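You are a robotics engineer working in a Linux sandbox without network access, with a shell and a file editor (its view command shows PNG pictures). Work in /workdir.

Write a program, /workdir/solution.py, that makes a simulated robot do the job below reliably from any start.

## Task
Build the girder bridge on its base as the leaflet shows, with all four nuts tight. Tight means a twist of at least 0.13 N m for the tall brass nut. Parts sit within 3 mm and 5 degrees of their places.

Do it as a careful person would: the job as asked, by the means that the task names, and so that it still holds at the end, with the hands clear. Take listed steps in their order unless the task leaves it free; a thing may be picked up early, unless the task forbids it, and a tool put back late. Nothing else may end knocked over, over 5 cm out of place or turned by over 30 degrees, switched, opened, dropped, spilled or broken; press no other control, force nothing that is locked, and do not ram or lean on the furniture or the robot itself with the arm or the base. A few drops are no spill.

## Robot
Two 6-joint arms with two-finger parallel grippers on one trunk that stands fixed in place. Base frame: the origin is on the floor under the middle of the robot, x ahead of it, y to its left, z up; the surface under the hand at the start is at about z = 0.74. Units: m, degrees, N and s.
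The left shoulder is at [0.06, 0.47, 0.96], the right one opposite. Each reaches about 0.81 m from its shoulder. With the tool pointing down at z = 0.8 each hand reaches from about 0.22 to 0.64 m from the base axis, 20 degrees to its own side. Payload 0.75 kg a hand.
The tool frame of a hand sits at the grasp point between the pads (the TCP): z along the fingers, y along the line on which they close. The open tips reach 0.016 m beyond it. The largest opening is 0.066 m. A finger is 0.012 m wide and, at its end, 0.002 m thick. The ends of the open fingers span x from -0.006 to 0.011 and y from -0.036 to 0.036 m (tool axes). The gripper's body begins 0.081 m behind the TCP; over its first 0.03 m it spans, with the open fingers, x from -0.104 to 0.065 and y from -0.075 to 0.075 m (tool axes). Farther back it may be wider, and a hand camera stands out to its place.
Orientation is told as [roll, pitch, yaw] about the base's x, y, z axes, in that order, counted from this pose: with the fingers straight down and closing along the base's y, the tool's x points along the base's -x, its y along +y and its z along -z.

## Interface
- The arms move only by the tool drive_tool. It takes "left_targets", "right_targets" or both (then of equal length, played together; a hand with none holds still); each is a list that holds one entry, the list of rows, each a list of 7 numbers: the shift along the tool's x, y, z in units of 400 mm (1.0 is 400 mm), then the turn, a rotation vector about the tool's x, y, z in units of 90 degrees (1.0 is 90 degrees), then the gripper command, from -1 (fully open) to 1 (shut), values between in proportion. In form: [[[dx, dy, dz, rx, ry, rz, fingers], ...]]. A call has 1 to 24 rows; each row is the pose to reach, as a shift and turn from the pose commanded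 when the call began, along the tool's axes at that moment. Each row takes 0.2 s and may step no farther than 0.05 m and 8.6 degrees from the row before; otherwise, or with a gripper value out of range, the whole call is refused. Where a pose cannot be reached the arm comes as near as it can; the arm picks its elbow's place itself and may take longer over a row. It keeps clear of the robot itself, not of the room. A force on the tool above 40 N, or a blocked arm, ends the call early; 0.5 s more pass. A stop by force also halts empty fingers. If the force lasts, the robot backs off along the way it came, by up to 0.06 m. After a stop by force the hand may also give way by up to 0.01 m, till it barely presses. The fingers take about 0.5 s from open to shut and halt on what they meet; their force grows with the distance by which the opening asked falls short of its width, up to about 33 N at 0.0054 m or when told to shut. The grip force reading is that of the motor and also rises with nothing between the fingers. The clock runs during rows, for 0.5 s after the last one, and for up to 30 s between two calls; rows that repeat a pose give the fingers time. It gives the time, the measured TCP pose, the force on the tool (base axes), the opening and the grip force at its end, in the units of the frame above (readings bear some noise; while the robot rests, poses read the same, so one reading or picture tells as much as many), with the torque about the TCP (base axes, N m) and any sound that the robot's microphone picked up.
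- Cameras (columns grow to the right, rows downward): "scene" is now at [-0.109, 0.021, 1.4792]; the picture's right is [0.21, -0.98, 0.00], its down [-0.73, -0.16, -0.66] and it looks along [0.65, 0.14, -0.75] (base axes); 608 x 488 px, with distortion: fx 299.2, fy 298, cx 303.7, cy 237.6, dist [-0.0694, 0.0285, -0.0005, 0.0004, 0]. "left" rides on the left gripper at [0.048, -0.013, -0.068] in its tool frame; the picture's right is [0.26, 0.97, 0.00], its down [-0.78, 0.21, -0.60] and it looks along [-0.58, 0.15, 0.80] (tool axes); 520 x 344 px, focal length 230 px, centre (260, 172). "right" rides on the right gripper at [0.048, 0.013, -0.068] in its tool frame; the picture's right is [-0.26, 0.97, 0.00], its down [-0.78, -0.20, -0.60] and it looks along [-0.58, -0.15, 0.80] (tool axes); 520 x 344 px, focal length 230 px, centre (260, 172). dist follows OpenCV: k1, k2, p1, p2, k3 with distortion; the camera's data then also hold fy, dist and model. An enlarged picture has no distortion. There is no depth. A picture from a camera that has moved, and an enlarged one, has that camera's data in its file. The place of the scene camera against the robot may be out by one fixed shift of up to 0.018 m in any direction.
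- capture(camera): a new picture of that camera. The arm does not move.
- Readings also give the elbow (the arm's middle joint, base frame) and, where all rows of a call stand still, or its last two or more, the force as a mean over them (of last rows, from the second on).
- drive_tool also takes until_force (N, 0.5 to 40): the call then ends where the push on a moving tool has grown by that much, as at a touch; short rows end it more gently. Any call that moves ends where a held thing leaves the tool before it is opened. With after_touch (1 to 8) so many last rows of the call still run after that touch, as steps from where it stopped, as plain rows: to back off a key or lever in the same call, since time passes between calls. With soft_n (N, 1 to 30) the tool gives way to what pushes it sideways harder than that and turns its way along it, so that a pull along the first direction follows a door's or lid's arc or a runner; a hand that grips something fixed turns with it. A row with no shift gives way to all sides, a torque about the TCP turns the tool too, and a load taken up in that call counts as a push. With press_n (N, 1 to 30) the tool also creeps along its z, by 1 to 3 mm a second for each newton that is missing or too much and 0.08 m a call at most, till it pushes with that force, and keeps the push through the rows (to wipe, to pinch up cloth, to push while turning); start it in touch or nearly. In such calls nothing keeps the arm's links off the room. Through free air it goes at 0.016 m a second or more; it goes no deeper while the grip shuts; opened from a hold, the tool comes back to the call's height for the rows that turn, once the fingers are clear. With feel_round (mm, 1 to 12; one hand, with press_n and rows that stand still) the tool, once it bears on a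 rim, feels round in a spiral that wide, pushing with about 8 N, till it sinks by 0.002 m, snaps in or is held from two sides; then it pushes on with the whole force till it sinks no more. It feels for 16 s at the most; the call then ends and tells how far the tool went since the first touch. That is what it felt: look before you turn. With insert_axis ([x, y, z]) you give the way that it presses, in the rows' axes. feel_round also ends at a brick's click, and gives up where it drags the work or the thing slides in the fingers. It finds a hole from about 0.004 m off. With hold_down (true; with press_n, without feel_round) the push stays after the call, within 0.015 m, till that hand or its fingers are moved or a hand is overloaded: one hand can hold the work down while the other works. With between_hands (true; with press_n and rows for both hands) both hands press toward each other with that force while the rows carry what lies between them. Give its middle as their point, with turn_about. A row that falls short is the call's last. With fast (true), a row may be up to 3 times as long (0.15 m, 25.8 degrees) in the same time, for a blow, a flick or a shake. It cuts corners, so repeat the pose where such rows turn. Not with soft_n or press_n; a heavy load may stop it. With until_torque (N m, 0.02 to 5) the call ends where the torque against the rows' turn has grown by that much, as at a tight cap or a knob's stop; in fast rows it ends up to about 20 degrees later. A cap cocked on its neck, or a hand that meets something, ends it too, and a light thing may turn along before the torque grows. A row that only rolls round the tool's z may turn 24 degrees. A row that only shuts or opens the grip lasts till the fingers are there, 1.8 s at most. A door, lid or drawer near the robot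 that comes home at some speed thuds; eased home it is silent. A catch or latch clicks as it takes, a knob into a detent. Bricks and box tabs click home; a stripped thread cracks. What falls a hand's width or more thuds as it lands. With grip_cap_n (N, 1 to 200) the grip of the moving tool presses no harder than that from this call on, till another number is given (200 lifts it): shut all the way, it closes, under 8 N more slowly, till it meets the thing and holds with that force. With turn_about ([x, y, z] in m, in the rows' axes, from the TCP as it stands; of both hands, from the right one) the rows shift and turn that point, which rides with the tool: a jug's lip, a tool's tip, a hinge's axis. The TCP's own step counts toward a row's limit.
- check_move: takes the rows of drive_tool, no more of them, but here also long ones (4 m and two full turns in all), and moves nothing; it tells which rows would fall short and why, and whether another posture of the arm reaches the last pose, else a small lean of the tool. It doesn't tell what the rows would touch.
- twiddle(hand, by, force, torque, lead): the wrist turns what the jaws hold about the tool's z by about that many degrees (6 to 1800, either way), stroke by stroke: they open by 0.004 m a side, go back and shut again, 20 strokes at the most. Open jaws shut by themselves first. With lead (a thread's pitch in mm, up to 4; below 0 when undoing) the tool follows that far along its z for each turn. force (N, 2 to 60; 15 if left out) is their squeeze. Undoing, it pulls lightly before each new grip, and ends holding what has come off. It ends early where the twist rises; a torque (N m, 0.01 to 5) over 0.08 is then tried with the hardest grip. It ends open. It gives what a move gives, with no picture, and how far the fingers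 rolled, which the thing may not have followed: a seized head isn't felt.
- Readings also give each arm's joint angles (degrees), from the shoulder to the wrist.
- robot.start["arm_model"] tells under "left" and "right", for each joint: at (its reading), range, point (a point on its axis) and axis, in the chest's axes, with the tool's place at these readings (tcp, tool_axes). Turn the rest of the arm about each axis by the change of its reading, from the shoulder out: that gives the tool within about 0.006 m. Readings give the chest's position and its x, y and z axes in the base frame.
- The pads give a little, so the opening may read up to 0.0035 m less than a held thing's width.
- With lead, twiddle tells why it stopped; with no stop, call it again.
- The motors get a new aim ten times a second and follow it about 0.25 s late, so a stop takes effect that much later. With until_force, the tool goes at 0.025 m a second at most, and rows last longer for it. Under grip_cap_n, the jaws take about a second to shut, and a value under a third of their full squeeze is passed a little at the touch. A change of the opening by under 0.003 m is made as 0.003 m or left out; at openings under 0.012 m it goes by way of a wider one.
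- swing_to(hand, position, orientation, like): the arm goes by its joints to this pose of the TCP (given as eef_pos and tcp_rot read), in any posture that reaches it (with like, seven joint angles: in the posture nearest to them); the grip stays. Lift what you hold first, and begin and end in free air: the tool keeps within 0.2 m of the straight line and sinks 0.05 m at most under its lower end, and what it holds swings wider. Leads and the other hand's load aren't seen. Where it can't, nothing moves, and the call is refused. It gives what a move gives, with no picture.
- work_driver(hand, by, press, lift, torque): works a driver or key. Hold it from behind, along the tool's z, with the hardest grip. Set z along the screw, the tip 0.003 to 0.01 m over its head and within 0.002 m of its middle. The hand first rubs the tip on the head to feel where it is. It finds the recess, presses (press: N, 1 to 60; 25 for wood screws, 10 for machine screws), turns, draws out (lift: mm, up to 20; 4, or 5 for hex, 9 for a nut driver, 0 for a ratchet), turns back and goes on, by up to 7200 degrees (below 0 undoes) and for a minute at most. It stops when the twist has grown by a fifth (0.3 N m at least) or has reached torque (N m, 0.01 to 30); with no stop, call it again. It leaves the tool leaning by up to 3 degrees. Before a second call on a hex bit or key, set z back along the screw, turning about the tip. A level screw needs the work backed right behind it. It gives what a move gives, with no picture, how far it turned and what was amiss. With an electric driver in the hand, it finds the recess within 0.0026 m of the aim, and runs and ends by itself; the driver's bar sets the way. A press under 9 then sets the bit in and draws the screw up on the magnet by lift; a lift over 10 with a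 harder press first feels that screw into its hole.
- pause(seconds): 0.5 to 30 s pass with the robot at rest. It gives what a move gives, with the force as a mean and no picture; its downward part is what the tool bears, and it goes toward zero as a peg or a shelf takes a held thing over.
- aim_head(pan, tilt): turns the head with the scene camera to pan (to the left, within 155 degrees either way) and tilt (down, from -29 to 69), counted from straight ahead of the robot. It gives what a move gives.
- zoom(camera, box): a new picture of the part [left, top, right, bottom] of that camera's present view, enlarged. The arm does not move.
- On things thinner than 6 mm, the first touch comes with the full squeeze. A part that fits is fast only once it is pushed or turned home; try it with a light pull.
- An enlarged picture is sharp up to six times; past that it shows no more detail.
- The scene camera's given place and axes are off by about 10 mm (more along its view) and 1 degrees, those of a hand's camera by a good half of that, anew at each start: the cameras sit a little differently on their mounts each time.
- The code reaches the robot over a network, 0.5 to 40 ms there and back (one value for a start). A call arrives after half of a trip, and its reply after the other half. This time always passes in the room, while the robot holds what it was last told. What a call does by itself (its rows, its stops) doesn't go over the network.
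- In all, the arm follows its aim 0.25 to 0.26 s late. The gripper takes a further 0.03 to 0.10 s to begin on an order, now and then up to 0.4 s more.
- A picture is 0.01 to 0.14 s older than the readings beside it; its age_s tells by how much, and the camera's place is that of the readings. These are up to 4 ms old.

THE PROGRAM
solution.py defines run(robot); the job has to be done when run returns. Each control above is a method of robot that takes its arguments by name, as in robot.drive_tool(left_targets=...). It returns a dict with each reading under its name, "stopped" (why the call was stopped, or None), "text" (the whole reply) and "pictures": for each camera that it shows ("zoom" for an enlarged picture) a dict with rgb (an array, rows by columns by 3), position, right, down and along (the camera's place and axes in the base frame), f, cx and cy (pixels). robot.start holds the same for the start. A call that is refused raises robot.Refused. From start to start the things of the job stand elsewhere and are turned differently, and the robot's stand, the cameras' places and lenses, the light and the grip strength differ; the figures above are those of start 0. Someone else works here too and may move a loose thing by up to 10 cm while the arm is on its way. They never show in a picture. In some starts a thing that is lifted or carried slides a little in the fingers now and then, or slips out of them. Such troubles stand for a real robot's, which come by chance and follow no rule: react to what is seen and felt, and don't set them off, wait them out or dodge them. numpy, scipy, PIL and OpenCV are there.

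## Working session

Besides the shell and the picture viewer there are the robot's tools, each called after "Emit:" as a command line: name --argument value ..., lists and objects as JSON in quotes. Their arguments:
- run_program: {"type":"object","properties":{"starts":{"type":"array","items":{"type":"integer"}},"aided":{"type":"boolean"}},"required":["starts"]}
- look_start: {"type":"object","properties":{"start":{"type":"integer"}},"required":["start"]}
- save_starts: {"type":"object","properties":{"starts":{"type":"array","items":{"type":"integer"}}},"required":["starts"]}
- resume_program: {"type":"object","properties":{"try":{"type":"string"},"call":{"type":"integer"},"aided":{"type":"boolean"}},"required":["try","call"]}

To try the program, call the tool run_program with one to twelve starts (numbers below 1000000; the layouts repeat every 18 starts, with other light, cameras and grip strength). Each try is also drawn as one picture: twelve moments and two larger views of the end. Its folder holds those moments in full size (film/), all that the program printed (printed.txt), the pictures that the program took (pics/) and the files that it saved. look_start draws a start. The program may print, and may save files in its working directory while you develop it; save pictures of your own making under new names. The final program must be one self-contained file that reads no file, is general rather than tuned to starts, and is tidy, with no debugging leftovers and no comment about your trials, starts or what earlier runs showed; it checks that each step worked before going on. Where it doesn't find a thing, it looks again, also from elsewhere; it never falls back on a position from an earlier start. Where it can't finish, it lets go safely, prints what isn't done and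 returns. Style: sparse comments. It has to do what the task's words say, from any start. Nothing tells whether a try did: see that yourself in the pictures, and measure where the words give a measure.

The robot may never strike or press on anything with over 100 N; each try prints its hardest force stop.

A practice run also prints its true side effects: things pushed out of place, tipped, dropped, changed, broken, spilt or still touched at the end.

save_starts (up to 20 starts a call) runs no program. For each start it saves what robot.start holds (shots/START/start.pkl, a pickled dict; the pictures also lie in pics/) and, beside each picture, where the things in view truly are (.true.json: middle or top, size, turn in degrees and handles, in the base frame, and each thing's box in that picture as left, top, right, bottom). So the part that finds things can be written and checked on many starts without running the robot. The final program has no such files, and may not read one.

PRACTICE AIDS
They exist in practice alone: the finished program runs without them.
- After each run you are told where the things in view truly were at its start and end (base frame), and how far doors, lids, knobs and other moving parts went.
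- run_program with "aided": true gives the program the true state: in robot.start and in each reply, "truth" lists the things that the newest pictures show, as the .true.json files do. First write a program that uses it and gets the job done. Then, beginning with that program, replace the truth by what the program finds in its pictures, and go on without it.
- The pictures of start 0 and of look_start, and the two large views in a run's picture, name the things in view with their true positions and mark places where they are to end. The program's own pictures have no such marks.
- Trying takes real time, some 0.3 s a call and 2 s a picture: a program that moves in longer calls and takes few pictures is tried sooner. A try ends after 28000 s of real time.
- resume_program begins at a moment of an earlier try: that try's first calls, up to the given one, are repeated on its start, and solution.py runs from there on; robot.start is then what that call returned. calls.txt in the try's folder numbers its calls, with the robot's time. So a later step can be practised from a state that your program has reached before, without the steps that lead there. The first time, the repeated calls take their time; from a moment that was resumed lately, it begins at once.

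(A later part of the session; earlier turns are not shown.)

```bash
cd /workdir && cat src/c_parts.py src/d_room.py
```

```text
# ---------------------------------------------------------------- the kit and the gripper (mm; origin at the bottom middle, x along the length)

ROD_X, ROD_Y, PIN_X, PITCH, TOP = 101.6, 38.1, 33.87, 12.7, 15.6
BOTH = (-1, 1)
RODS = [(a * ROD_X, b * ROD_Y) for a in BOTH for b in BOTH]
PAD = np.array([2.5, 0, 16]) * MM
# sections of a finger: z, its span in x, and its span in y beyond half the opening
FINGER = np.array([(16, -3.5, 8.5, 0, 2), (-52, -26, 31, 7.3, 26), (-81, -18, 23, 6.5, 28)])


def hand_shape(opening):
    half = opening / 2 / MM
    fingers = [np.vstack([box((x0, x1), (s * (half + y0), s * (half + y1)), (z,)) for z, x0, x1, y0, y1 in FINGER]) for s in BOTH]
    body = [box(54, 156, (-104, -81)), box((-115, 30), 70, (-160, -100)), lathe([(90, -240), (90, -150)], n=8)]
    return Shape([(V, 'grey') for V in fingers + body], step=200)


FOREARM_SHAPE = Shape([(box((-30, 330), 80, (-35, 35)), 'grey')], step=400)


def finger_skin():
    points = []
    for z in (16, 13, 9, 4, -2, -9, -17, -26, -35, -44, -52, -62, -72):
        x0, x1, y0, y1 = (np.interp(-z, -FINGER[:, 0], column) for column in FINGER.T[1:])
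        points += [(x, y, z, 0.02 * (16 - z)) for x in np.linspace(x0, x1, int((x1 - x0) / 7) + 2) for y in (y0, y1)]
        points += [(x, y, z, 0.02 * (16 - z)) for x in (x0, x1) for y in np.linspace(y0, y1, int((y1 - y0) / 8) + 2)[1:-1]]
    return np.array(points) * MM


SKIN = finger_skin()
# balls (x, y, z, radius) that fill the rail, the camera, the motor, the depth camera and the wrist
BODY = np.array([(x, y, -92, 12) for x in (-15, 0, 15) for y in range(-66, 67, 12)] + [(54, y, -76, 14) for y in (-13, 0, 13)]
                + [(x, y, -122, 24) for x in (-30, 0) for y in (-15, 15)] + [(x, 0, z, 28) for x in (-65, -90) for z in (-122, -138)]
                + [(0, 0, z, 40) for z in (-160, -185, -210)]) * MM
HAND_CORNERS = np.array([(0, s * 58, -92, 26) for s in BOTH] + [(54, 0, -76, 20), (-90, 0, -128, 32), (0, 0, -195, 40)]) * MM
HAND_BALLS = np.vstack([SKIN, SKIN * [1, -1, 1, 1], BODY])
TIPS = HAND_BALLS[:, 2] > -0.02
SLIDES = np.outer(np.repeat([1, -1, 0], [len(SKIN), len(SKIN), len(BODY)]), [0, 1, 0, 0])


def gripper(opening):
    """The gripper as balls (x, y, z, radius) in the tool frame, for each opening."""
    return HAND_BALLS + np.asarray(opening)[..., None, None] / 2 * SLIDES


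def slab(length, width, low, high, x=0.0, y=0.0):
    return x, y, (low + high) / 2, length / 2, width / 2, (high - low) / 2, 0


def post(diameter, low, high, x=0.0, y=0.0):
    return x, y, (low + high) / 2, 0, 0, (high - low) / 2, diameter / 2


def pin(foot, top, at=(0, 0), cone=3.5):
    return lathe([(6, foot), (6, top - cone), (3, top)], at, 12), 'grey'


def walls(length, width, low, high, colour):
    return [(box(length, (s * width / 2, s * (width / 2 - 1.5)), (low, high)), colour) for s in BOTH]


def grips(width, heights, along=(0,), across=(0,), yaws=(0,), past=0, leans=np.arange(-45, 46, 7.5), fetch=0.0, side=0):
    """Rows of: opening, the fingertips' place, the yaw of the closing line from the part's y, the lean about it, how unfit to seat the part,
    and by how much the part is taken to be rolled over. Leaning fingers reach `past` the middle of a round thing, lest they squeeze it out.
    """
    return [(width, *((x, y, z + 6 * abs(np.sin(lean * DEG))) - past * np.sin(lean * DEG) * spin(2, yaw * DEG)[:, 0]), yaw, lean, fetch, side)
            for z, x, y, yaw, lean in product(heights, along, across, yaws, leans)]


def fetching(width, heights, leans=(-55, -45, -30, -15, 0, 15, 30, 45, 55), fetch=1.0, **where):
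    """Grips that bring a part near, or set it upright, but are not fit to seat it."""
    return grips(width, heights, leans=leans, fetch=fetch, **where)


def salvaging(side, width, heights, leans=(-55, -35, -18, 0, 18, 35, 55), **where):
    """Grips that only take up a part which lies awkwardly."""
    return grips(width, heights, leans=leans, fetch=3.0, side=side, **where)


class Kind:
    """A sort of part: its looks, the room it takes, its symmetry, its grips, its seats (x, y, z, yaw) on the base's top, and how it can fall."""

    def __init__(self, name, shape, blocks, symmetry=2, holds=(), seats=(), holes=(), tips=101, falls=()):
        self.name, self.shape, self.colour = name, shape, shape.solids[0][1]
        self.blocks = np.float32(blocks) * np.float32(MM)
        self.turns = flat(0, 0, 0, np.arange(symmetry) * 2 * np.pi / symmetry)
        self.round = symmetry > 6
        self.seats = [flat(x * MM, y * MM, (TOP + z) * MM, yaw * DEG) for x, y, z, yaw in seats]
        self.holes, self.tips = np.array(holes) * MM, (TOP + tips) * MM
        self.ends = [np.eye(4)] + [pose(spin(0, np.pi), 2 * shape.middle * (0, 0, 1))] * (symmetry > 2)
        self.rests = [np.eye(4)]
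        for R in (spin(axis, angle * DEG) for axis, angle in falls):
            self.rests.append(pose(R, -np.r_[(R @ shape.middle)[:2], (shape.at @ R[2]).min()]))
        edge = pose(p=shape.low * (1, 0, 0))
        self.tipped = [edge @ pose(spin(1, -70 * DEG)) @ inv(edge)] if symmetry == 2 and shape.high[2] < 0.03 else []  # from here it falls upright
        width, x, y, z, yaw, self.leans, fetch, side = np.array(holds, float).reshape(-1, 8).T
        R = spin(2, yaw * DEG) @ spin(1, self.leans * DEG) @ DOWN
        self.grips = pose(spin(0, -side * DEG)) @ pose(R, np.c_[x, y, z] * MM - R @ PAD)
        self.widths, self.firm, self.usual, self.styles = width * MM, fetch == 0, fetch < 3, self.leans + 100 * yaw + 1e5 * fetch + 1e6 * side
        tilt = np.arccos(np.clip(-self.grips[:, 2, 2], -1, 1))
        self.effort = np.square(tilt / (28 * DEG)) + np.square(x / 18) + 4 * fetch + 0.03 * np.where(self.usual, self.firm * (z - z[self.usual].min(initial=99)), z)
        body = place(BODY, self.grips)
        self.effort[(self.distance(body[..., :3]) - body[..., 3]).min(1) < 4 * MM] = np.inf

    def distance(self, P):
        d = np.maximum(np.abs(P[..., None, :] - self.blocks[:, :3]) - self.blocks[:, 3:6], 0)
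        return np.hypot(np.maximum(np.hypot(d[..., 0], d[..., 1]) - self.blocks[:, 6], 0), d[..., 2]).min(-1)


BASE = Kind(
    'base',
    Shape([(box(270, 116, (TOP - 12, TOP)), 'wood'), (box(124, 112, (TOP, TOP + 0.2)), 'teal')]
          + [pin(TOP, TOP + 102, at, 4.5) for at in RODS], step=2.5),
    [slab(270, 116, 0, TOP)] + [post(6, TOP, TOP + 102, *at) for at in RODS])
PIER = Kind(
    'pier', Shape([(lathe([(21, 0), (22, 0.5), (22, 35.5), (21, 36)], n=36), 'cream')], [(0, 0, 0, 0, 36, 6.7)], 1.5),
    [post(22, 0, 36)], 36, grips(22, (19, 25), past=2) + fetching(22, (25,), (-62, -55, 55, 62), past=2) + fetching(22, (12,), (-90, 90), past=4)
    + salvaging(90, 36, (-4,), (0,), across=(-18,)),
    [(x, y, 0, 0) for x, y in RODS], [(0, 0, 0)], falls=[(1, 90)])
GIRDER = Kind(
    'girder',
    Shape([(box(101.6, 31.75, (10.5, 12)), 'green'), *walls(101.6, 31.75, 0, 11.8, 'green'), pin(12, 21)],
          [(0, PITCH * (i + 0.5), s * PITCH / 2, 10.5, 12, 4) for i in range(-4, 4) for s in BOTH]
          + [(0, s * ROD_Y, 0, 10.5, 12, 6.5) for s in BOTH]),
    [slab(101.6, 31.75, 0, 12), post(6, 12, 22)], 2,
    grips(31.75, (3,), range(-36, 37, 12)) + fetching(6, (13.6,), yaws=range(0, 180, 30), past=1)
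    + salvaging(90, 12, (7,), along=(-20, 20), across=(-6,)) + salvaging(180, 31.75, (-11, -6), along=(-24, 0, 24)),
    [(s * ROD_X, 0, 25.5, 90) for s in BOTH], [(s * ROD_Y, 0, 10.5) for s in BOTH], falls=[(0, 90), (0, 151), (1, 170)])
DECK = Kind(
    'deck',
    Shape([(box(241.3, 50.8, (0, 1.5)), 'blue'), *walls(241.3, 50.8, 0.2, 12, 'blue')],
          [(0, PITCH * i, PITCH * j, 0, 1.5, 4) for i in range(-9, 10) for j in (-1.5, -0.5, 0.5, 1.5) if abs(i) != 8 or abs(j) > 1]
          + [(0, s * ROD_X, 0, 0, 1.5, 6.5) for s in BOTH], 3),
    [slab(241.3, 50.8, 0, 1.5)] + [slab(241.3, 1.5, 0, 12, y=s * 24.65) for s in BOTH], 2,
    grips(50.8, (2.5,), range(-30, 31, 15)) + salvaging(0, 50.8, (2.5,), along=(-55, 55)) + salvaging(180, 50.8, (-9,), (0,))
    + salvaging(180, 50.8, (-9,), (35, 55), along=(75,)),
    [(0, 0, 37.5, 0)], [(s * ROD_X, 0, 0) for s in BOTH], 46.5, falls=[(0, 180)])
TRUSS = Kind(
    'truss',
    Shape([(lathe([(14, 0), (14, 52)], (s * ROD_X, 0)), 'red') for s in BOTH]
          + [(box(191, 12, (42, 52)), 'red'), (box(191, 16, (0, 1.5)), 'red'), (box(191, 2, (0.2, 12)), 'red')]
          + [pin(52, 61, (s * PIN_X, 0)) for s in BOTH], [(i, s * ROD_X, 0, 0, 52, 6.8) for i, s in enumerate(BOTH)], 2.5),
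    [slab(217.2, 14, 0, 52)] + [post(6, 52, 62, s * PIN_X) for s in BOTH], 2,
    grips(12, (43,), range(-30, 31, 15)) + fetching(6, (53,), (-55, -45, 45, 55), along=(-PIN_X, PIN_X), yaws=(90,))
    + salvaging(0, 12, (43,), along=(-55, 55)) + salvaging(90, 52, (-3,), along=(-55, -15, 0, 15, 55), across=(-26,)) + salvaging(180, 16, (-7,)),
    [(0, s * ROD_Y, 37.5, 0) for s in BOTH], [(s * ROD_X, 0, 0) for s in BOTH], falls=[(0, 90)])
TIE = Kind(
    'tie',
    Shape([(box(95.25, 19.05, (0, 1.5)), 'yellow'), *walls(44, 19.05, 0.2, 12, 'yellow')],
          [(0, PITCH * i, 0, 0, 1.5, 4) for i in range(-2, 3)] + [(0, s * ROD_Y, 0, 0, 1.5, 6.5) for s in BOTH], 1.5),
    [slab(95.25, 19.05, 0, 1.5), slab(44, 19.05, 0, 12)], 2,
    grips(19.05, (3,), (-12, 0, 12)) + fetching(44, (3.5,), across=(-8.8, 8.8), yaws=(90,))
    + salvaging(90, 12, (1,), across=(-6,)) + salvaging(180, 19.05, (-9,), along=(-12, 0, 12)),
    [(x, 0, 89.5, 90) for x in (-ROD_X, -PIN_X, PIN_X, ROD_X)], [(s * ROD_Y, 0, 0) for s in BOTH], falls=[(0, 90), (0, 180)])
NUT = Kind(
    'nut', Shape([(lathe([(13, 0), (13, 10)], n=6), 'brass')], [(0, 0, 0, 0, 10, 6.5)], 0.8),
    [post(15, 0, 10)], 6,
    fetching(13, (2.5,), past=1) + fetching(15, (2.5,), (-55, -45, 45, 55), 2, yaws=(90,))
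    + fetching(15, (-1,), (-90, 90), yaws=(90,), past=3) + salvaging(90, 10, (-3,), (0,), across=(-5,))
    + grips(13, (2.5, 5.5), (-PAD[0] / MM,), leans=(0,)) + grips(13, (4.5,), leans=(0,)),
    [(x, y, 91, 0) for x, y in RODS], [(0, 0, 0)], falls=[(0, 90)])
# two shallow grips that clear the tie: with the nut on the wrist's axis, and in the middle of the pads, where they bear more torque
TURNING, TIGHTENING, THREAD = len(NUT.grips) - 2, len(NUT.grips) - 1, 1.25 * MM
NUT.effort[TURNING:] = np.inf
KIT = (PIER, GIRDER, DECK, TRUSS, TIE, NUT)


# ---------------------------------------------------------------- what stands on the table

AREA = np.array([[0.16, -0.76], [0.92, 0.68]])
CELL, LAYERS = 4 * MM, np.arange(0, 0.3, 8 * MM)
ON_TABLE = sigma((10, 10, 0.7), (0.2, 0.2, 8))


class Part:
    """A part at a pose in the room. `seat` is its pose on the base once it is seated; `near` a seat that it may have fallen into.

    A `hidden` part is one that the head's camera does not find; a `perched` one does not rest on a level surface;
    a `vague` one has turned up in a new place and wants a closer look.
    """

    def __init__(self, kind, at, near=None, seat=None, perched=False, vague=False):
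        self.kind, self.at, self.seat, self.near, self.perched, self.vague = kind, at, seat, near, perched, vague
        self.snug = self.tight = self.hidden = False

    def middle(self):
        return apply(self.at, self.kind.shape.middle)


class Room:
    def __init__(self):
        self.base, self.parts, self.phantoms = None, [], []
        self.clutter = self.floor = self.safe = self.decoys = None

    def set_base(self, at):
        self.base.at = at
        for part in self.seated():
            part.at = at @ part.seat

    def seated(self):
        return [part for part in self.parts if part.seat is not None]

    def loose(self, kind=None):
        return [part for part in self.parts if part.seat is None and kind in (None, part.kind)]

    def forget(self, part):
        if part in self.loose():
            self.parts.remove(part)
            self.phantoms.append(part)

    def things(self, but=()):
        return [thing for thing in [self.base] + self.parts if thing not in but]

    def cells(self, balls):
        index = np.rint((balls[..., :3] - np.r_[AREA[0], TABLE]) / [CELL, CELL, LAYERS[1]]).astype(int)
        return tuple(np.moveaxis(index.clip(0, np.array(self.clutter.shape) - 1), -1, 0))

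    def clutter_gap(self, balls):
        return self.clutter[self.cells(balls)] - balls[..., 3]

    def floor_gap(self, balls):
        return self.floor[self.cells(balls)[:2]]

    def gap(self, balls, but=(), limit=0.03, clutter=True):
        """For each set of balls (x, y, z, radius): the least distance, up to `limit`, to the things and the clutter."""
        P, radius = np.float32(balls[..., :3].reshape(-1, 3)), np.float32(balls[..., 3].ravel())
        gap = np.minimum(self.clutter_gap(balls).ravel(), limit) if clutter else np.full(len(P), limit)
        low = np.flatnonzero(P[:, 2] - radius < TABLE + 0.12 + limit)
        if len(low):
            reach = radius[low].max() + limit
            span = P[low].min(0) - reach, P[low].max(0) + reach
            for thing in self.things(but):
                corners = apply(thing.at, thing.kind.shape.corners)
                first, last = corners.min(0), corners.max(0)
                if np.all(first < span[1]) and np.all(last > span[0]):
                    near = low[np.all((P[low] > first - reach) & (P[low] < last + reach), 1)]
                    gap[near] = np.minimum(gap[near], thing.kind.distance(apply(np.float32(inv(thing.at)), P[near])) - radius[near])
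        return gap.reshape(balls.shape[:-1]).min(-1)

    def labels(self, pic, cam, but=()):
        bodies = [(thing.kind.shape, thing.at) for thing in self.things(but) if thing] + [(shape, cam @ T) for shape, T, _ in pic.blinds]
        return paint(pic, cam, bodies, whole=True)[0]

    def covered(self, pic, cam, but=()):
        """The pixels that known things cover."""
        return np.uint8(self.labels(pic, cam, but) >= 0)

    def evidence(self, pic, cam, kind):
        """For each pixel, from -1 to 1: whether it shows a part of this kind that the room does not list."""
        like, labels = pic.likeness(kind.colour), self.labels(pic, cam)
        alike = np.isin(labels, [colour for colour in np.unique(labels[labels >= 0]) if like[labels == colour].mean() > 0.25])
        return np.where(cv2.dilate(np.uint8(alike), np.ones((7, 7))), 0.3 * like, np.where(labels >= 0, 1.3 * like - 0.3, 2 * like - 1))

    def refuted(self, part):
        """How often a part was looked for in vain at this place."""
        return sum(other.kind is part.kind and np.linalg.norm(other.middle() - part.middle()) < 0.008 for other in self.phantoms)

    def screens(self, but=()):
        return [(thing.kind.shape, [thing.at], 0.5 * MM) for thing in self.things(but) if thing]

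    def support(self, xy):
        """The height of the surface under a point."""
        local = apply(inv(self.base.at), np.r_[xy[:2], TABLE])
        return TABLE + TOP * MM * np.all(np.abs(local[:2]) < BASE.shape.high[:2])

    def find_base(self, pic, cam):
        """Places the base, with what is built on it, by the scene picture; gives the camera's corrected pose."""
        built = [(BASE.shape, np.eye(4))] + [(part.kind.shape, part.seat) for part in self.seated()]
        but = [self.base] + self.seated()
        if self.base:
            centres = [self.base.at[:3, 3] + (x, y, 0) for x in (-0.08, 0, 0.08) for y in (-0.08, 0, 0.08)]
        else:
            _, _, stats, middles = cv2.connectedComponentsWithStats(np.uint8(pic.likeness(NAMES.index('teal')) > 0.5))
            centres = [pic.ground(cam, middles[1 + k], TABLE + TOP * MM) for k in np.argsort(-stats[1:, 4])[:3]]
        yaws = heading(self.base.at) + np.arange(-60, 61, 4) * DEG if self.base else np.arange(-180, 0, 4) * DEG
        known = self.covered(pic, cam, but)
        tries = sorted((match(pic, cam, built, flat(x, y, TABLE, yaws), known, 0.045) for x, y, _ in centres), key=lambda t: -t[0])
        guesses = [at for score, at in tries[:2] if score > 0.25] + ([self.base.at] if self.base else [])
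        bodies = {n: (shape, ['base', seat]) for n, (shape, seat) in enumerate(built)}
        free = {'base': sigma((20, 20, 0.01), (0.01, 0.01, 5)), 'camera': sigma(0.01, 0.01) if self.base else sigma((8, 8, 15), 1)}
        fits = [fit([(pic, ['camera'])], bodies, self.screens(but), {'base': at, 'camera': cam}, free, (12, 8, 6, 4, 3, 2, 2)) for at in guesses]
        best = max(fits, key=lambda f: f.merit, default=None)
        if best is None or best.share[None] < 0.5:
            raise Trouble('the base is not to be seen')
        self.base = self.base or Part(BASE, np.eye(4))
        self.set_base(flat(*best.poses['base'][:2, 3], TABLE, heading(best.poses['base'])))
        return best.poses['camera']

    def unmoved(self, pic, cam, part):
        """Whether the picture shows a loose part where it is thought to be."""
        poses, _, seen, _ = fit([(pic, [cam])], {0: (part.kind.shape, ['shift', part.at])}, self.screens([part]),
                                {'shift': np.eye(4)}, {'shift': sigma((3, 3, 0.7), 0.001)}, (5, 3, 2, 1.5))
        log('  unmoved', part.kind.name, seen[0], poses['shift'][:3, 3] * 1e3) if seen[0] < 0.85 else 0  #DEV
        return seen[0] > 0.78 and np.linalg.norm(poses['shift'][:3, 3]) < 5 * MM

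    def find_on_pins(self, pic, cam, kind, seat):
        """Adds the part, if any, that has fallen into a seat or hangs on its pins."""
        spread = sigma((1, 1, 4), (2, 2, 0.01 if kind.round else 15 if kind is NUT else 1))
        fits = [fit([(pic, [cam])], {0: (kind.shape, ['part'])}, self.screens(), {'part': self.base.at @ seat @ up(height)}, {'part': spread}, (5, 3, 2, 1.5))
                for height in np.arange(0, kind.tips - seat[2, 3] + 4 * MM, 6 * MM)]
        best = max(fits, key=lambda f: f.merit)
        log(' on pins', kind.name, best.share[0], best.merit, offset(inv(self.base.at @ seat) @ best.poses['part']))  #DEV
        if best.share[0] > 0.7 and np.linalg.norm((inv(self.base.at @ seat) @ best.poses['part'])[:2, 3]) < 4 * MM:
            self.parts.append(Part(kind, best.poses['part'], seat, perched=True))

    def find_parts(self, pic, cam, kind, count, fallen=False):
        """Adds up to `count` loose parts of a kind that the picture shows and the room does not list yet."""
        tried, found = {}, []
        while len(found) < count:
            known = self.covered(pic, cam)
            mask = np.uint8(pic.likeness(kind.colour) > 0.5) & (1 - cv2.dilate(known, np.ones((3, 3))))
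            _, _, stats, middles = cv2.connectedComponentsWithStats(cv2.morphologyEx(mask, cv2.MORPH_CLOSE, np.ones((3, 3))))
            blobs = {tuple(stat): middle for stat, middle in zip(stats[1:], middles[1:]) if stat[4] >= 20}
            for stat in blobs.keys() - tried.keys():
                offers = [self.try_blob(pic, cam, kind, rest, blobs[stat], stat[4], known) for rest in kind.rests[:None if fallen else 1]]
                most = max(1, *(merit for _, _, merit in offers))
                tried[stat] = max(offers, key=lambda offer: offer[0] + offer[2] / most)[:2]
            score, part = max((tried[stat] for stat in blobs), key=lambda offer: offer[0], default=(0, None))
            if score < 1.25:
                break
            log(' found', kind.name, score, part.at[:3, 3] * 1e3, part.at[2, 2]) if fallen else 0  #DEV
            part.vague = fallen
            found.append(part)
            self.parts.append(part)
            tried = {stat: offer for stat, offer in tried.items() if offer[0] < 0.5}
        return found

    def try_blob(self, pic, cam, kind, rest, middle, area, known):
        """How well a patch of colour passes for a part that rests in this way; that part; and its count of edges."""
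        shape, upright = kind.shape, rest[2, 2] > 0.9
        x, y, _ = pic.ground(cam, middle, TABLE + apply(rest, shape.middle)[2])
        if np.hypot(*(self.base.at[:2, 3] - (x, y))) > 0.62 or not np.all((AREA[0] < (x, y)) & ((x, y) < AREA[1])):
            return 0, None, 0
        step = 2 * np.pi if kind.round and upright else min(15 * DEG, 5 * MM / shape.radius)
        guesses = flat(x, y, self.support((x, y)), np.arange(0, 2 * np.pi / (len(kind.turns) if upright else 1), step))
        if not 0.2 < area / max((paint(pic, cam, [(shape, guesses[0] @ rest)])[0] == kind.colour).sum(), 1) < 4:
            return 0, None, 0
        score, at = match(pic, cam, [(shape, rest)], guesses, known, 0.006 + 0.4 * shape.radius)
        if score < 0.35:
            return 0, None, 0
        poses, _, seen, merit = fit([(pic, [cam])], {0: (shape, ['part', rest])}, self.screens(), {'part': at}, {'part': ON_TABLE}, (5, 3, 2, 1.5))
        x, y, _ = poses['part'][:3, 3]
        part = Part(kind, flat(x, y, self.support((x, y)), heading(poses['part'])) @ rest)
        core = apply(part.at, kind.blocks[0, :3] + np.outer((-0.8, 0, 0.8), kind.blocks[0, 3:6] * (1, 0, 0)))
        if self.gap(np.c_[core, np.zeros(3)], clutter=False) < MM:
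            return 0, None, 0
        return score + seen[0] - 0.12 * (1 - rest[2, 2]) - 0.3 * self.refuted(part), part, merit

    def note_decoys(self, pic, cam):
        """Marks where other things have the parts' colours."""
        self.decoys = {kind.name: cv2.dilate(np.uint8(self.evidence(pic, cam, kind) > 0.35), np.ones((9, 9))) > 0 for kind in KIT}

    def find_trace(self, pic, cam, kind):
        """Adds a part, at a rough guess, where a new patch of its colour shows."""
        mask = cv2.morphologyEx(np.uint8((self.evidence(pic, cam, kind) > 0.5) & ~self.decoys[kind.name]), cv2.MORPH_OPEN, np.ones((3, 3)))
        _, _, stats, middles = cv2.connectedComponentsWithStats(cv2.morphologyEx(mask, cv2.MORPH_CLOSE, np.ones((15, 15))))
        for k in 1 + np.argsort(-stats[1:, 4])[:3]:
            spot = pic.ground(cam, middles[k], TABLE + 0.05)
            spot = spot if self.support(spot) > TABLE else pic.ground(cam, middles[k], TABLE + 0.02)
            part = Part(kind, pose(p=spot - kind.shape.middle), perched=True, vague=True)
            if stats[k, 4] > 2000 * kind.shape.radius and np.all((AREA[0] < spot[:2]) & (spot[:2] < AREA[1])) and not self.refuted(part):
                log(' trace', kind.name, spot * 1e3, stats[k, 4])  #DEV
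                return self.parts.append(part)

    def find_anyhow(self, pictures, guess):
        """The part that pictures from several sides show near a guessed one, however it lies; or None."""
        kind, shape = guess.kind, guess.kind.shape
        half, cell = shape.radius + 0.05, (shape.radius + 0.05) / 55
        origin = np.r_[guess.middle()[:2] - half, TABLE - 2 * MM]
        grid = np.float32(origin + cell * np.moveaxis(np.indices((110, 110, int((0.12 + shape.radius / 2) / cell))), 0, -1)).reshape(110 * 110, -1, 3)
        votes = sum(cv2.remap(np.float32(self.evidence(pic, pic.cam, kind)), np.float32(pic.project(apply(np.float32(inv(pic.cam)), grid))), None,
                              cv2.INTER_LINEAR) for pic in pictures).reshape(110, 110, -1) / len(pictures)
        seeds, middle = [], pose(p=shape.middle)
        for at in fill(shape, votes, origin, cell):
            if len(seeds) < 4 and all(abs(at[:3, 0] @ T[:3, 0]) < 0.97 or np.linalg.norm(apply(at - T, shape.middle)) > 0.012 for T in seeds):
                seeds.append(at)
        rolls = middle @ pose(spin(0, np.arange(0, 360, 45 * len(kind.ends) ** 2) * DEG)) @ inv(middle)
        views = [(pic, [pic.cam, str(n)]) for n, pic in enumerate(pictures)]

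        def refit(at, search):
            return fit(views, {0: (shape, ['part', inv(middle)])}, self.screens(), {'part': at, **{links[1]: np.eye(4) for _, links in views}},
                       {'part': sigma(8, 20), **{links[1]: sigma(0.7, 0.1) for _, links in views}}, search)

        fits = [refit(at @ middle, (7, 5, 4, 3, 2)) for at in [guess.at] + [at @ roll for at in seeds for roll in rolls]]
        best = max((refit(f.poses['part'], (4, 3, 2, 1, 0.6)) for f in sorted(fits, key=lambda f: -f.merit)[:5]), key=lambda f: f.merit)
        log(' anyhow', kind.name, best.share[0], best.merit, np.sort([int(f.merit) for f in fits])[::-1][:8], best.poses['part'][:3, 3] * 1e3, np.round(best.poses['part'][2, :3], 2).tolist())  #DEV
        return self.settled(kind, best.poses['part'] @ inv(middle)) if best.share[0] > 0.6 else None

    def settled(self, kind, at):
        """A part at this pose, laid level if it rests on the table or the base."""
        ways = (at @ np.array(kind.ends)[:, None] @ kind.turns).reshape(-1, 4, 4)
        for rest in kind.rests:
            ground = ways @ inv(rest)
            level = flat(*ground[:, :2, 3].T, self.support(apply(at, kind.shape.middle)), heading(ground)) @ rest
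            off = np.linalg.norm(apply(level - ways, kind.shape.skin), axis=2).max(1)
            if off.min() < 3 * MM:
                return Part(kind, level[off.argmin()])
        return Part(kind, ways[ways[:, 2, 2].argmax()], perched=True)

    def refine(self, pic, cam):
        """Corrects the scene camera by all that stands upright on the table."""
        things = dict(enumerate([self.base] + self.loose()))
        free = {n: sigma((20, 20, 0.01), (0.01, 0.01, 5)) for n in map(str, things)}
        poses = {str(n): thing.at for n, thing in things.items()}
        bodies = {n: (thing.kind.shape, [str(n)]) for n, thing in things.items()}
        poses = fit([(pic, ['camera'])], bodies, [], dict(poses, camera=cam), dict(free, camera=sigma((6, 6, 15), 1)), (2, 2, 2)).poses
        for n, thing in things.items():
            thing.at = poses[str(n)]
        return poses['camera']

    def map_clutter(self, pic, cam):
        """Bounds, by their silhouettes, the things on the table that are no part of the job."""
        light = np.log(cv2.GaussianBlur(pic.rgb.mean(2), (0, 0), 1.0) + 15)
        rough = np.hypot(cv2.Sobel(light, -1, 1, 0), cv2.Sobel(light, -1, 0, 1)) / 8 * pic.f / 1000
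        covered = self.covered(pic, cam)
        known, around = (cv2.dilate(covered, np.ones((n, n))) > 0 for n in (15, 41))
        light -= np.median(light[around & ~known])
        busy = np.uint8((rough > 0.04) | (cv2.blur(pic.sat, (3, 3)) > 0.2) | (light < -0.6))
        count, regions = cv2.connectedComponents(1 - cv2.dilate(busy, np.ones((3, 3))), connectivity=4)
        border = np.bincount(regions[around], minlength=count)
        plain = (border > 100) & (np.abs(np.bincount(regions[around], light[around], count)) < 0.2 * border)
        table = plain[regions] & (regions > 0)
        for thing in self.parts:
            outline = pic.project(apply(inv(cam) @ thing.at, thing.kind.shape.corners))
            known |= cv2.fillConvexPoly(np.zeros_like(busy), cv2.convexHull(np.int32(outline)), 1) > 0
        foreign = cv2.morphologyEx(np.uint8(~table & ~known), cv2.MORPH_OPEN, np.ones((7, 7)))
        X, Y = np.meshgrid(*[np.arange(a, b, CELL) for a, b in AREA.T], indexing='ij')

        def seen(mask, height, back=0):
            uv = pic.project(apply(inv(cam), np.dstack([X + back * CELL, Y, np.full_like(X, TABLE + height)])))
            return cv2.remap(np.uint8(mask), np.float32(uv), None, cv2.INTER_NEAREST, borderMode=cv2.BORDER_REPLICATE) > 0

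        top = cv2.fillConvexPoly(np.zeros(X.shape, np.uint8), cv2.convexHull(cv2.findNonZero(np.uint8(seen(table, 0)))), 1) > 0
        # only the leaflets behind the base are tall, and they lean back; past the table's end, the wall would pass for one
        tall = (X > self.base.at[0, 3] + 0.09) & (Y > self.base.at[1, 3] - 0.3)
        columns, solid = top, np.zeros(X.shape + LAYERS.shape, bool)
        for k, height in enumerate(LAYERS):
            back = int(max(height - 0.02, 0) * 0.47 / CELL)
            columns = columns & seen(foreign, height, back) & (tall | (height < 0.05))
            solid[back:, :, k] = columns[:len(X) - back]
        solid[..., 0] = solid[..., 1]
        self.clutter = np.float32(ndimage.distance_transform_edt(~solid, sampling=(CELL, CELL, LAYERS[1])))
        self.floor = np.float32(ndimage.distance_transform_edt(top & ~seen(foreign, 0), sampling=CELL))
        if self.safe is None:  # whatever lies between things that stand on the table is table
            self.safe = ConvexHull(np.vstack([apply(thing.at, thing.kind.shape.corners * (0.9, 1, 1))[:, :2] for thing in self.things()])).equations
```

```bash
cd /workdir && cat src/e_arm.py
```

```text
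# ---------------------------------------------------------------- one arm: calibration, moves, looks

OPEN = 0.066
# joint offsets, the arm's stand and the camera's mount
ERROR_SIGMA = np.r_[np.array([0.7, 0.7, 1.2, 3, 2, 2]) * DEG, sigma((20, 20, 10), (0.8, 0.8, 1.5)), sigma((5, 5, 8), 1)]
SHOULDER, WRIST = np.eye(6)[[1, 5]]
# what the soft joints need on top of a posture: on the way, at the end of a stroke down, and further for going up again
SAG, LAG, REVERSE = np.array([(0, -1.1, -0.7, 0, 0, 0), (0.18, -0.5, -0.15, 0, -0.15, -0.16), (0, -1.2, -0.8, 0, 0.4, 0)]) * DEG


def trunk_gap(q):
    """How far the hand keeps from the ledge at the front of the robot's trunk."""
    x, _, z, radius = np.moveaxis(place(HAND_CORNERS, forward(q, 1)), -1, 0)
    return (np.hypot(np.maximum(x - 0.15, 0), np.maximum(z - 0.92, 0)) - radius).min(-1)


def strain(q, least_elbow=30):
    """How awkward a posture is; infinite where the arm cannot hold it well."""
    q = np.nan_to_num(q / DEG, nan=999)
    possible = np.array(np.all((q > (-120, -70, least_elbow, -160, 12, -163)) & (q < (120, 68, 165, 160, 120, 163)), -1))
    possible[possible] = trunk_gap(q[possible] * DEG) > 0.018
    cost = np.square(np.maximum(42 - q[..., 2], 0) / 9) + np.square(np.maximum(32 - q[..., 4], 0) / 14)
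    cost += np.square(q[..., 3] / 110) + np.square(q[..., 5] / 200)
    return np.where(possible, cost, np.inf)


def enlarge(robot, camera, P, closest):
    """The part of a camera's view that holds these points, which are given in its own axes."""
    whole = robot.start['pictures'][camera]
    size = np.array(whole['rgb'].shape[1::-1], float)
    uv = (whole['f'] * P[:, :2] / np.maximum(P[:, 2:], 0.01) + (whole['cx'], whole['cy'])).clip(0, size)
    half = size / 2 * np.clip((np.ptp(uv, axis=0) / size).max() * 1.15, 1 / closest, 0.9)
    middle = ((uv.min(0) + uv.max(0)) / 2).clip(half, size - half)
    return robot.zoom(camera=camera, box=[*map(float, middle - half), *map(float, middle + half)])['pictures']['zoom']


class Scene:
    """The camera on the head; `cam` is its true pose."""

    def __init__(self, robot):
        self.robot, self.cam, self.grey = robot, None, None

    def panorama(self):
        """The whole work area, pieced together from enlargements."""
        whole = self.robot.start['pictures']['scene']
        view, size = Picture(whole), np.array(whole['rgb'].shape[1::-1])
        uv = view.project(apply(inv(view.told), box((0.21, 0.86), (-0.66, 0.62), (TABLE + 0.02,))))
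        low, high = np.maximum(uv.min(0), 0), np.minimum(uv.max(0), size)
        tile = size * whole['f'] / 1200
        corners = product(*[np.linspace(a, b - t, int(np.ceil((b - a) / (0.92 * t)))) for a, b, t in zip(low, high, tile)])
        pic = Picture(stitch([self.robot.zoom(camera='scene', box=[*map(float, c), *map(float, c + tile)])['pictures']['zoom'] for c in corners]))
        self.grey = pic.grey
        return pic

    def look(self, points):
        pic = Picture(enlarge(self.robot, 'scene', apply(inv(self.cam), points), 6), self.grey)
        pic.cam = self.cam
        return pic


class Arm:
    def __init__(self, robot, room, name):
        self.robot, self.room, self.name = robot, room, name
        self.side = 1 if name == 'left' else -1
        self.reply, self.opening, self.held, self.grip = robot.start, OPEN, None, None
        self.told_mount = inv(self.told_tool()) @ Picture(robot.start['pictures'][name]).told
        self.q = self.aim = inverse(self.told_tool(), self.side)
        self.adrift, self.parked, self.calibrated = True, False, False
        self.bias, self.target, self.slack, self.span, self.idle_torques = LAG, np.eye(4), 0, 0, []
        self.set_error(np.zeros(18))

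    def set_error(self, error):
        S = pose(p=shoulder(self.side))
        self.error, self.stand, self.mount = error, S @ nudge(error[6:12]) @ inv(S), self.told_mount @ nudge(error[12:])

    def move_stand(self, hand):
        """Corrects the calibration for the present place by a small pose of the tool."""
        change = self.tool() @ hand @ inv(self.tool())
        self.stand, self.target = change @ self.stand, change @ self.target

    def trim(self, hand=np.eye(4)):
        """The same, but counted from the calibration as it was made."""
        before = self.stand
        self.set_error(self.error)
        self.target = self.stand @ inv(before) @ self.target
        self.move_stand(hand)

    def told_tool(self):
        return pose(Rot.from_euler('xyz', self.reply[self.name + '_tcp_rot'], degrees=True).as_matrix() @ DOWN, self.reply[self.name + '_eef_pos'])

    def tool(self, q=None):
        """Where the tool truly is at these readings."""
        return self.stand @ forward((self.q if q is None else q) + self.error[:6], self.side)

    def joints(self, T):
        return inverse(inv(self.stand) @ T, self.side) - self.error[:6]

    def width(self):
        return self.reply[self.name + '_grip_width']

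    def balls(self, T):
        local = gripper(self.width() if self.held else self.opening)
        if self.held:
            skin = apply(self.grip, self.held.kind.shape.skin)
            local = np.vstack([local, np.c_[skin, np.zeros(len(skin))]])
        return place(local, T)

    def gap(self, T):
        balls = self.balls(T)
        return np.minimum(self.room.gap(balls, [self.held]), (balls[..., 2] - balls[..., 3]).min(-1) - TABLE)

    def note(self, reply):
        self.reply, self.parked = reply, False
        self.q = inverse(self.told_tool(), self.side)
        if self.held:
            self.held.at = self.tool() @ self.grip
            if self.opening == 0 and (self.width() < self.span - 3 * MM or 'left the tool' in (reply['stopped'] or '')):
                lost, self.held, self.aim, self.adrift = self.held, None, self.q, True
                self.room.forget(lost)
                raise Trouble(f'the {lost.kind.name} has slipped out of the fingers')

    def drive(self, rows, opening=None):
        """Runs through rows of joint angles."""
        self.opening = self.opening if opening is None else float(np.clip(opening, 0, OPEN))
        if not np.all(np.isfinite(rows)):
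            raise Trouble('a pose is out of reach')
        for _ in range(2):
            way = np.array([self.aim, *rows])
            rows = [q for a, b, n in zip(way, way[1:], self.steps(way, 0.047)) for q in np.linspace(a, b, int(0.95 * n) + 2)[1:]]
        for k in range(0, len(rows), 24):
            moves = offset(inv(forward(self.aim, self.side)) @ forward(np.array(rows[k:k + 24]), self.side))
            moves = np.c_[moves[:, :3] / 0.4, moves[:, 3:] / (90 * DEG), np.full(len(moves), 1 - 2 * self.opening / OPEN)]
            self.note(self.robot.drive_tool(**{self.name + '_targets': [moves.tolist()]}))
            if self.reply['stopped'] or 'out of reach' in self.reply['text']:
                self.aim, self.adrift = self.q, True
                raise Trouble(f'the {self.name} arm was stopped: {self.reply["stopped"] or "out of reach"}')
            self.aim = rows[k:k + 24][-1]

    def steps(self, q, step):
        """How many rows it takes from each posture to the next."""
        T = forward(q, self.side)
        d = offset(inv(T[:-1]) @ T[1:])
        return np.max([np.linalg.norm(d[:, :3], axis=1) / step, np.linalg.norm(d[:, 3:], axis=1) / (7.5 * DEG), np.abs(np.diff(q, axis=0)).max(1) / (10 * DEG)], 0)

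    def rows(self, waypoints, step=0.04):
        """Rows from waypoint to waypoint that ease in and out."""
        waypoints = np.array(waypoints)
        q = np.vstack([waypoints[:1]] + [np.linspace(a, b, 13)[1:] for a, b in zip(waypoints, waypoints[1:])])
        length = np.r_[0, np.cumsum(1e-6 + self.steps(q, step))]
        pace = np.ones(int(length[-1]) + 2)
        pace[[0, -1]] = 0.5
        marks = np.cumsum(pace) / pace.sum() * length[-1]
        return list(np.stack([np.interp(marks, length, column) for column in q.T], 1))

    def climb(self, q, count):
        """Postures 2 cm apart, straight up from q; near full reach, by the shoulder alone."""
        path = [q]
        for _ in range(count):
            higher = self.joints(up(0.02) @ self.tool(path[-1]))
            if not (np.isfinite(strain(higher, min(q[2] / DEG - 4, 30))) and np.abs(higher - path[-1]).max() < 20 * DEG):
                higher = path[-1] - [0, 0.02 / np.linalg.norm((self.tool(path[-1])[:3, 3] - shoulder(self.side))[:2]), 0, 0, 0, 0]
            path.append(higher)
        return path

    def hazard(self, way):
        """How closely a way of postures passes by things: 0 with room to spare, over 80 where it touches."""
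        T = self.tool(way)
        counts = np.linalg.norm(np.diff(T[:, :3, 3], axis=0), axis=1) / 0.014 + np.abs(np.diff(way, axis=0)).max(1, initial=0) / (12 * DEG)
        q = np.vstack([way[:1]] + [np.linspace(a, b, int(n) + 2)[1:] for a, b, n in zip(way, way[1:], counts)])
        balls = self.balls(self.tool(q))
        things = np.minimum(self.room.gap(balls, [self.held], 0.04, clutter=False), (balls[..., 2] - balls[..., 3]).min(-1) - TABLE)
        gaps = np.r_[things, self.room.clutter_gap(balls).min(-1), trunk_gap(q) - 0.005]
        return np.power(np.maximum(0.018 - gaps, 0) / 0.006, 4).sum() + np.square((0.04 - things[2:-2]) / 0.015).sum()

    def route(self, goal):
        """The shortest way that clears everything: postures up, across (drawing back from the leaflet if need be), and down."""
        rise, fall = np.array(self.climb(self.q, 16)), np.array(self.climb(goal, 16))
        heights = [self.tool(path)[:, 2, 3] for path in (rise, fall)]
        levels = np.arange(min(heights[0][0], heights[1][0]), TABLE + 0.34, 0.02)
        best = (np.inf, (rise, np.array([rise[-1], fall[-1]]), fall[::-1]))
        for level, back in sorted(product(levels, (0, 0.05, 0.11)), key=lambda option: option[0] + 0.8 * option[1]):
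            i, j = (min(np.searchsorted(h, level - 0.005), 16) for h in heights)
            across = np.array([rise[i], fall[j]])
            if back:
                T = self.tool(across)
                T[:, 0, 3] = np.minimum(T[:, 0, 3], T[:, 0, 3].max() - back)
                across = np.array([rise[i], *self.joints(T), fall[j]])
                if not np.all(np.isfinite(strain(across[1:3], 12))) or np.abs(across[[0, 3]] - across[1:3]).max() > 50 * DEG:
                    continue
            hazard = self.hazard(across)
            cost = hazard + 40 * (level + back)
            if cost < best[0]:
                best = cost, (rise[:i + 1], across, fall[j::-1])
            if hazard < 0.2:
                break
        log(' route', best[0] - 40 * level, len(best[1][0]), len(best[1][1]), len(best[1][2])) if hazard >= 0.2 else 0  #DEV
        return best[1]

    def travel(self, goal, opening=None):
        if not np.all(np.isfinite(goal)):
            raise Trouble('a pose is out of reach')
        self.opening = self.opening if opening is None else min(opening, OPEN)
        self.trim()
        rise, across, fall = (way + SAG for way in self.route(goal))
        rows = self.rows(rise, 0.03) + [rise[-1]] if len(rise) > 1 else []
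        if self.adrift:
            self.drive(rows)
            self.sync(rise[-1])
            rows = []
        for leg in zip(across, across[1:]):
            rows += self.rows(leg) if np.abs(leg[1] - leg[0]).max() > 0.01 * DEG else [leg[1]]
        self.drive(rows + ([fall[0]] * 2 + self.rows(fall, 0.025) if len(fall) > 1 else []))

    def sync(self, q):
        """Commands a pose outright, so that it is known again what the rows count from."""
        T = forward(q, self.side)
        self.note(self.robot.swing_to(hand=self.name, position=T[:3, 3].tolist(), like=self.reply[self.name + '_joint angles'],
                                      orientation=Rot.from_matrix(T[:3, :3] @ DOWN).as_euler('xyz', degrees=True).tolist()))
        self.aim, self.adrift = q, False

    def park(self):
        if not self.parked:
            q = inverse(pose(DOWN, (0.27, 0.47 * self.side, 1.04)), self.side)
            if self.room.base:
                self.travel(q)
            else:
                self.sync(q)
            self.parked = True

    def stroke(self, target):
        """Comes down to a pose, always in the same way, so that the joints' friction leaves the same error."""
        outward = (target[:3, 3] - shoulder(self.side)) * (1, 1, 0)
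        across = np.cross((0, 0, self.side), outward / np.linalg.norm(outward))

        def at(height, aside=0.0, lift=0.0):
            T = pose(spin(2, aside * self.side * 3 * DEG) @ target[:3, :3], target[:3, 3] + aside * 8 * MM * across + (0, 0, height))
            return self.joints(T) - SHOULDER * lift * DEG

        top, aside = next(((h, a) for h, a in ((0.012, 1), (0.012, -1), (0.024, 1), (0.012, 0.5), (0.04, 1), (0.06, 1))
                           if np.all(np.isfinite(at(h, a))) and self.gap(self.tool(at(h, a, 0.7))) > 4 * MM), (0.012, 0.3))
        way = [at(top, aside, 2.5), at(top, aside / 2, 1.5), at(top, 0, 0.6)] + [at(h) for h in np.arange(top, 0.011, -0.008)]
        way = np.array(way + [at(h * MM) for h in (10, 8, 6, 4, 2, 0)]) + self.bias
        if not np.all(np.isfinite(way)) or np.abs(way - self.aim).max() > 40 * DEG:
            raise Trouble('a pose is out of reach')
        self.drive(self.rows([self.aim, way[0]], 0.03)[1:] + list(way))
        self.target, self.slack = target, max(self.tool()[2, 3] - target[2, 3], 0)

    def learn(self, attempt):
        self.bias = self.bias + max(1 / (1.2 + attempt), 0.3) * (self.joints(self.target) - self.q)

    def shift(self, rise, step=2 * MM):
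        """Goes on from the last stroke, straight down or up."""
        way = up(np.linspace(0, rise, int(abs(rise) / step) + 2)[1:]) @ self.target
        q = self.joints(way)
        q = q[np.isfinite(strain(q, 12))] if rise > 0 else q
        self.drive(list(q + self.bias + REVERSE * (rise > 0)))
        self.target = way[-1]

    def sink(self, height, give, step=2 * MM):
        """Goes on down to a height, unless the tool is held up by more than `give`; tells how far above it ends."""
        while True:
            left, behind = self.tool()[2, 3] - (height, self.target[2, 3] + self.slack)
            if left < MM or behind > give:
                return left
            self.shift(-min(left, 0.024, give + 0.012 - behind), step)

    def glide(self, goal, step=3 * MM):
        """Goes on from the last stroke in a straight line, allowing for the joints that turn back."""
        turn, shift = heading(goal @ inv(self.target)), goal[:3, 3] - self.target[:3, 3]
        t = np.linspace(0, 1, int(max(np.linalg.norm(shift) / step, abs(turn) / DEG)) + 2)
        q = self.joints(pose(spin(2, t * turn) @ self.target[:3, :3], self.target[:3, 3] + np.outer(t, shift)))
        self.drive(list(q[1:] + self.bias + REVERSE * (np.diff(q, axis=0) * REVERSE > 0)))
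        self.target = goal

    def haul(self, goal):
        """Glides to a pose against a load, leading the tool by as much as it lags; ends with the strain taken off."""
        start, origin = self.target, self.tool()
        turn, shift = heading(goal @ inv(origin)), goal[:3, 3] - origin[:3, 3]
        lead = np.zeros(3)
        for t in np.r_[np.linspace(0, 1, int(np.linalg.norm(shift) / 0.012) + 2)[1:], 1, 1, 1]:
            self.glide(pose(spin(2, t * turn) @ start[:3, :3], start[:3, 3] + t * shift + lead))
            behind = origin[:3, 3] + t * shift - self.tool()[:3, 3]
            log(' haul', behind * 1e3, lead * 1e3, offset(inv(self.target) @ self.tool())[3:] / DEG, self.reply[self.name + '_ft_force'], self.width() * 1e3)  #DEV
            lead = (lead + np.r_[0.4 * behind[:2], behind[2] - np.clip(behind[2], -MM, MM)]).clip(-0.028, 0.028)
            if t == 1 and np.linalg.norm(behind) < 4 * MM:
                break
        self.relax()

    def room_to_roll(self, q):
        return 160 * DEG + self.side * q[..., 5]

    def roll(self, angle):
        """Turns the tool about its own axis, clockwise as seen from above; gives the wrist's torque."""
        self.drive([self.aim - WRIST * self.side * angle])
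        self.target = self.target @ flat(0, 0, 0, angle)
        return -self.tool()[:3, 2] @ self.reply[self.name + '_ft_torque']

    def relax(self):
        """Takes the strain off the arm by commanding the pose that it is in."""
        self.target = self.tool()
        self.drive(list(np.linspace(self.aim, self.q + self.bias + 0.4 * REVERSE, 4)[1:]))

    def stir(self, radius, yaw=0.0):
        """Works the tool round in a small circle, so that what it presses on a pin's tip can slip over it."""
        t = np.arange(9) * np.pi / 4
        way = pose(spin(2, yaw * np.sin(1.5 * t)) @ self.target[:3, :3], self.target[:3, 3] + radius * np.c_[np.cos(t), np.sin(t), 0 * t])
        self.drive(list(self.joints(np.array([*way, self.target])) + self.bias))

    def set_fingers(self, opening):
        self.drive([self.aim] * 2, opening)
        return self.width()

    def look(self, points=None, closest=4.0):
        """A picture from the hand: the whole view, or the part of it that holds these points."""
        if points is None:
            data = self.robot.capture(camera=self.name)['pictures'][self.name]
        else:
            data = enlarge(self.robot, self.name, apply(inv(self.tool() @ self.mount), points), closest)
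        pic = Picture(data, None if points is None else self.grey)
        pic.q = self.q = inverse(pic.told @ inv(self.told_mount), self.side)
        pic.cam = self.tool() @ self.mount
        return pic

    def mask(self, pic):
        """Makes a picture fit for use after the hand has moved on."""
        pic.cam, pic.blinds = self.tool(pic.q) @ self.mount, [(hand_shape(self.width()), inv(self.mount), 4 * MM)]
        return pic

    def screens(self):
        return [(hand_shape(self.width()), [self.tool()], 0), (FOREARM_SHAPE, [self.stand @ elbow(self.q + self.error[:6], self.side)], 0)]

    def viewpoints(self, spots, distances, tilts):
        """Safe postures from which the camera sees these spots beside the fingers."""
        sight = self.mount[:3, :3] @ [0, -0.32, 0.95]
        level = Rot.align_vectors([(0, 0, 1)], [sight])[0].as_matrix()
        poses = []
        for spot in spots:
            ahead = np.arctan2(*(spot - shoulder(self.side))[1::-1])
            for distance, tilt, turn, roll in product(distances, tilts, (-45, 0, 45), range(-150, 151, 50)):
                R = spin(2, ahead + turn * DEG) @ spin(1, -tilt * DEG) @ DOWN @ spin(2, roll * DEG) @ level
                poses.append(pose(R, spot - R @ (self.mount[:3, 3] + distance * sight)))
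        poses = np.array(poses)
        q = self.joints(poses)
        good = (strain(q) < 2.5) & (poses[:, 2, 3] > TABLE + 0.16) & (poses[:, 2, 2] < -0.55) & (poses[:, 1, 3] * self.side > -0.2)
        good[good] = self.gap(poses[good]) > 0.029
        return q[good]

    def sight_base(self, pic):
        """The camera's true pose by the base in its picture, with its covariance, or None."""
        base = self.room.base.at
        x, y = np.meshgrid(np.linspace(-0.13, 0.13, 27), np.linspace(-0.055, 0.055, 12))
        P = apply(inv(pic.cam) @ base, np.c_[x.ravel(), y.ravel(), np.full(x.size, TOP * MM)])
        turns = np.array([(a, b, 0) for a in np.arange(-15, 16, 1.5) for b in np.arange(-15, 16, 1.5)]) * DEG
        uv = pic.project(P @ Rot.from_rotvec(turns).as_matrix())
        teal, wood = (sample(pic.likeness(NAMES.index(name)), uv) for name in ('teal', 'wood'))
        turn = turns[np.where(np.abs(x.ravel()) < 0.062, 2 * teal, wood).sum(1).argmax()]
        screens = self.room.screens([self.room.base])
        fits = [fit([(pic, ['camera'])], {0: (BASE.shape, [base])}, screens, {'camera': pic.cam @ nudge(np.r_[0, 0, 0, turn[:2], roll * DEG])},
                    {'camera': sigma(20, 6)}, (20, 15, 10, 8, 6, 4, 3, 2, 1)) for roll in (-5, 0, 5)]
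        poses, spread, seen, _ = max(fits, key=lambda f: f.share[0])
        return (poses['camera'], spread['camera']) if seen[0] > 0.6 else None

    def calibrate(self):
        """Fits joint offsets, stand and camera mount to views of the base from many sides; gives the pictures."""
        base = self.room.base.at
        spots = apply(base, np.array([(x, 0, 0.03) for x in (-0.06, 0, 0.06)]))
        for distances in ((0.22, 0.28), (0.28, 0.34), (0.34, 0.42), (0.42, 0.5)):
            offers = self.viewpoints(spots, distances, (10, 25, 40, 52, 62))
            if len(offers) >= 60:
                break
        if len(offers) < 10:
            raise Trouble(f'the {self.name} camera cannot get a view of the base')
        spread = offers * (3, 2, 1, 1, 1.3, 0.7)
        chosen = [strain(offers).argmin()]
        while len(chosen) < 10:
            chosen.append(np.linalg.norm(spread[:, None] - spread[chosen], axis=2).min(1).argmax())
        sights, pictures = [], []
        while chosen:
            k = chosen.pop(np.abs(offers[chosen] - self.aim).max(1).argmin())
            self.travel(offers[k])
            self.drive([self.aim])
            pictures.append(self.mask(self.look()))
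            sight = self.sight_base(pictures[-1])
            if sight:
                sights.append((self.q, sight[0], np.linalg.cholesky(np.linalg.inv(sight[1] + np.diag(sigma(0.3, 0.06) ** 2))).T))
        if len(sights) < 6:
            raise Trouble(f'the {self.name} camera saw the base too seldom')
        q, cameras, weights = map(np.array, zip(*sights))

        def misses(error):
            self.set_error(error)
            return np.r_[np.einsum('nij,nj->ni', weights, offset(inv(cameras) @ self.tool(q) @ self.mount)).ravel(), error / ERROR_SIGMA]

        solution = least_squares(misses, np.zeros(18), x_scale=ERROR_SIGMA, loss='soft_l1')
        if np.median(np.abs(misses(solution.x))) > 2:
            self.set_error(np.zeros(18))
            raise Trouble(f'the views of the {self.name} camera do not agree')
        self.calibrated, self.grey = True, np.median([pic.grey for pic in pictures], 0)
        return [self.mask(pic) for pic in pictures]
```

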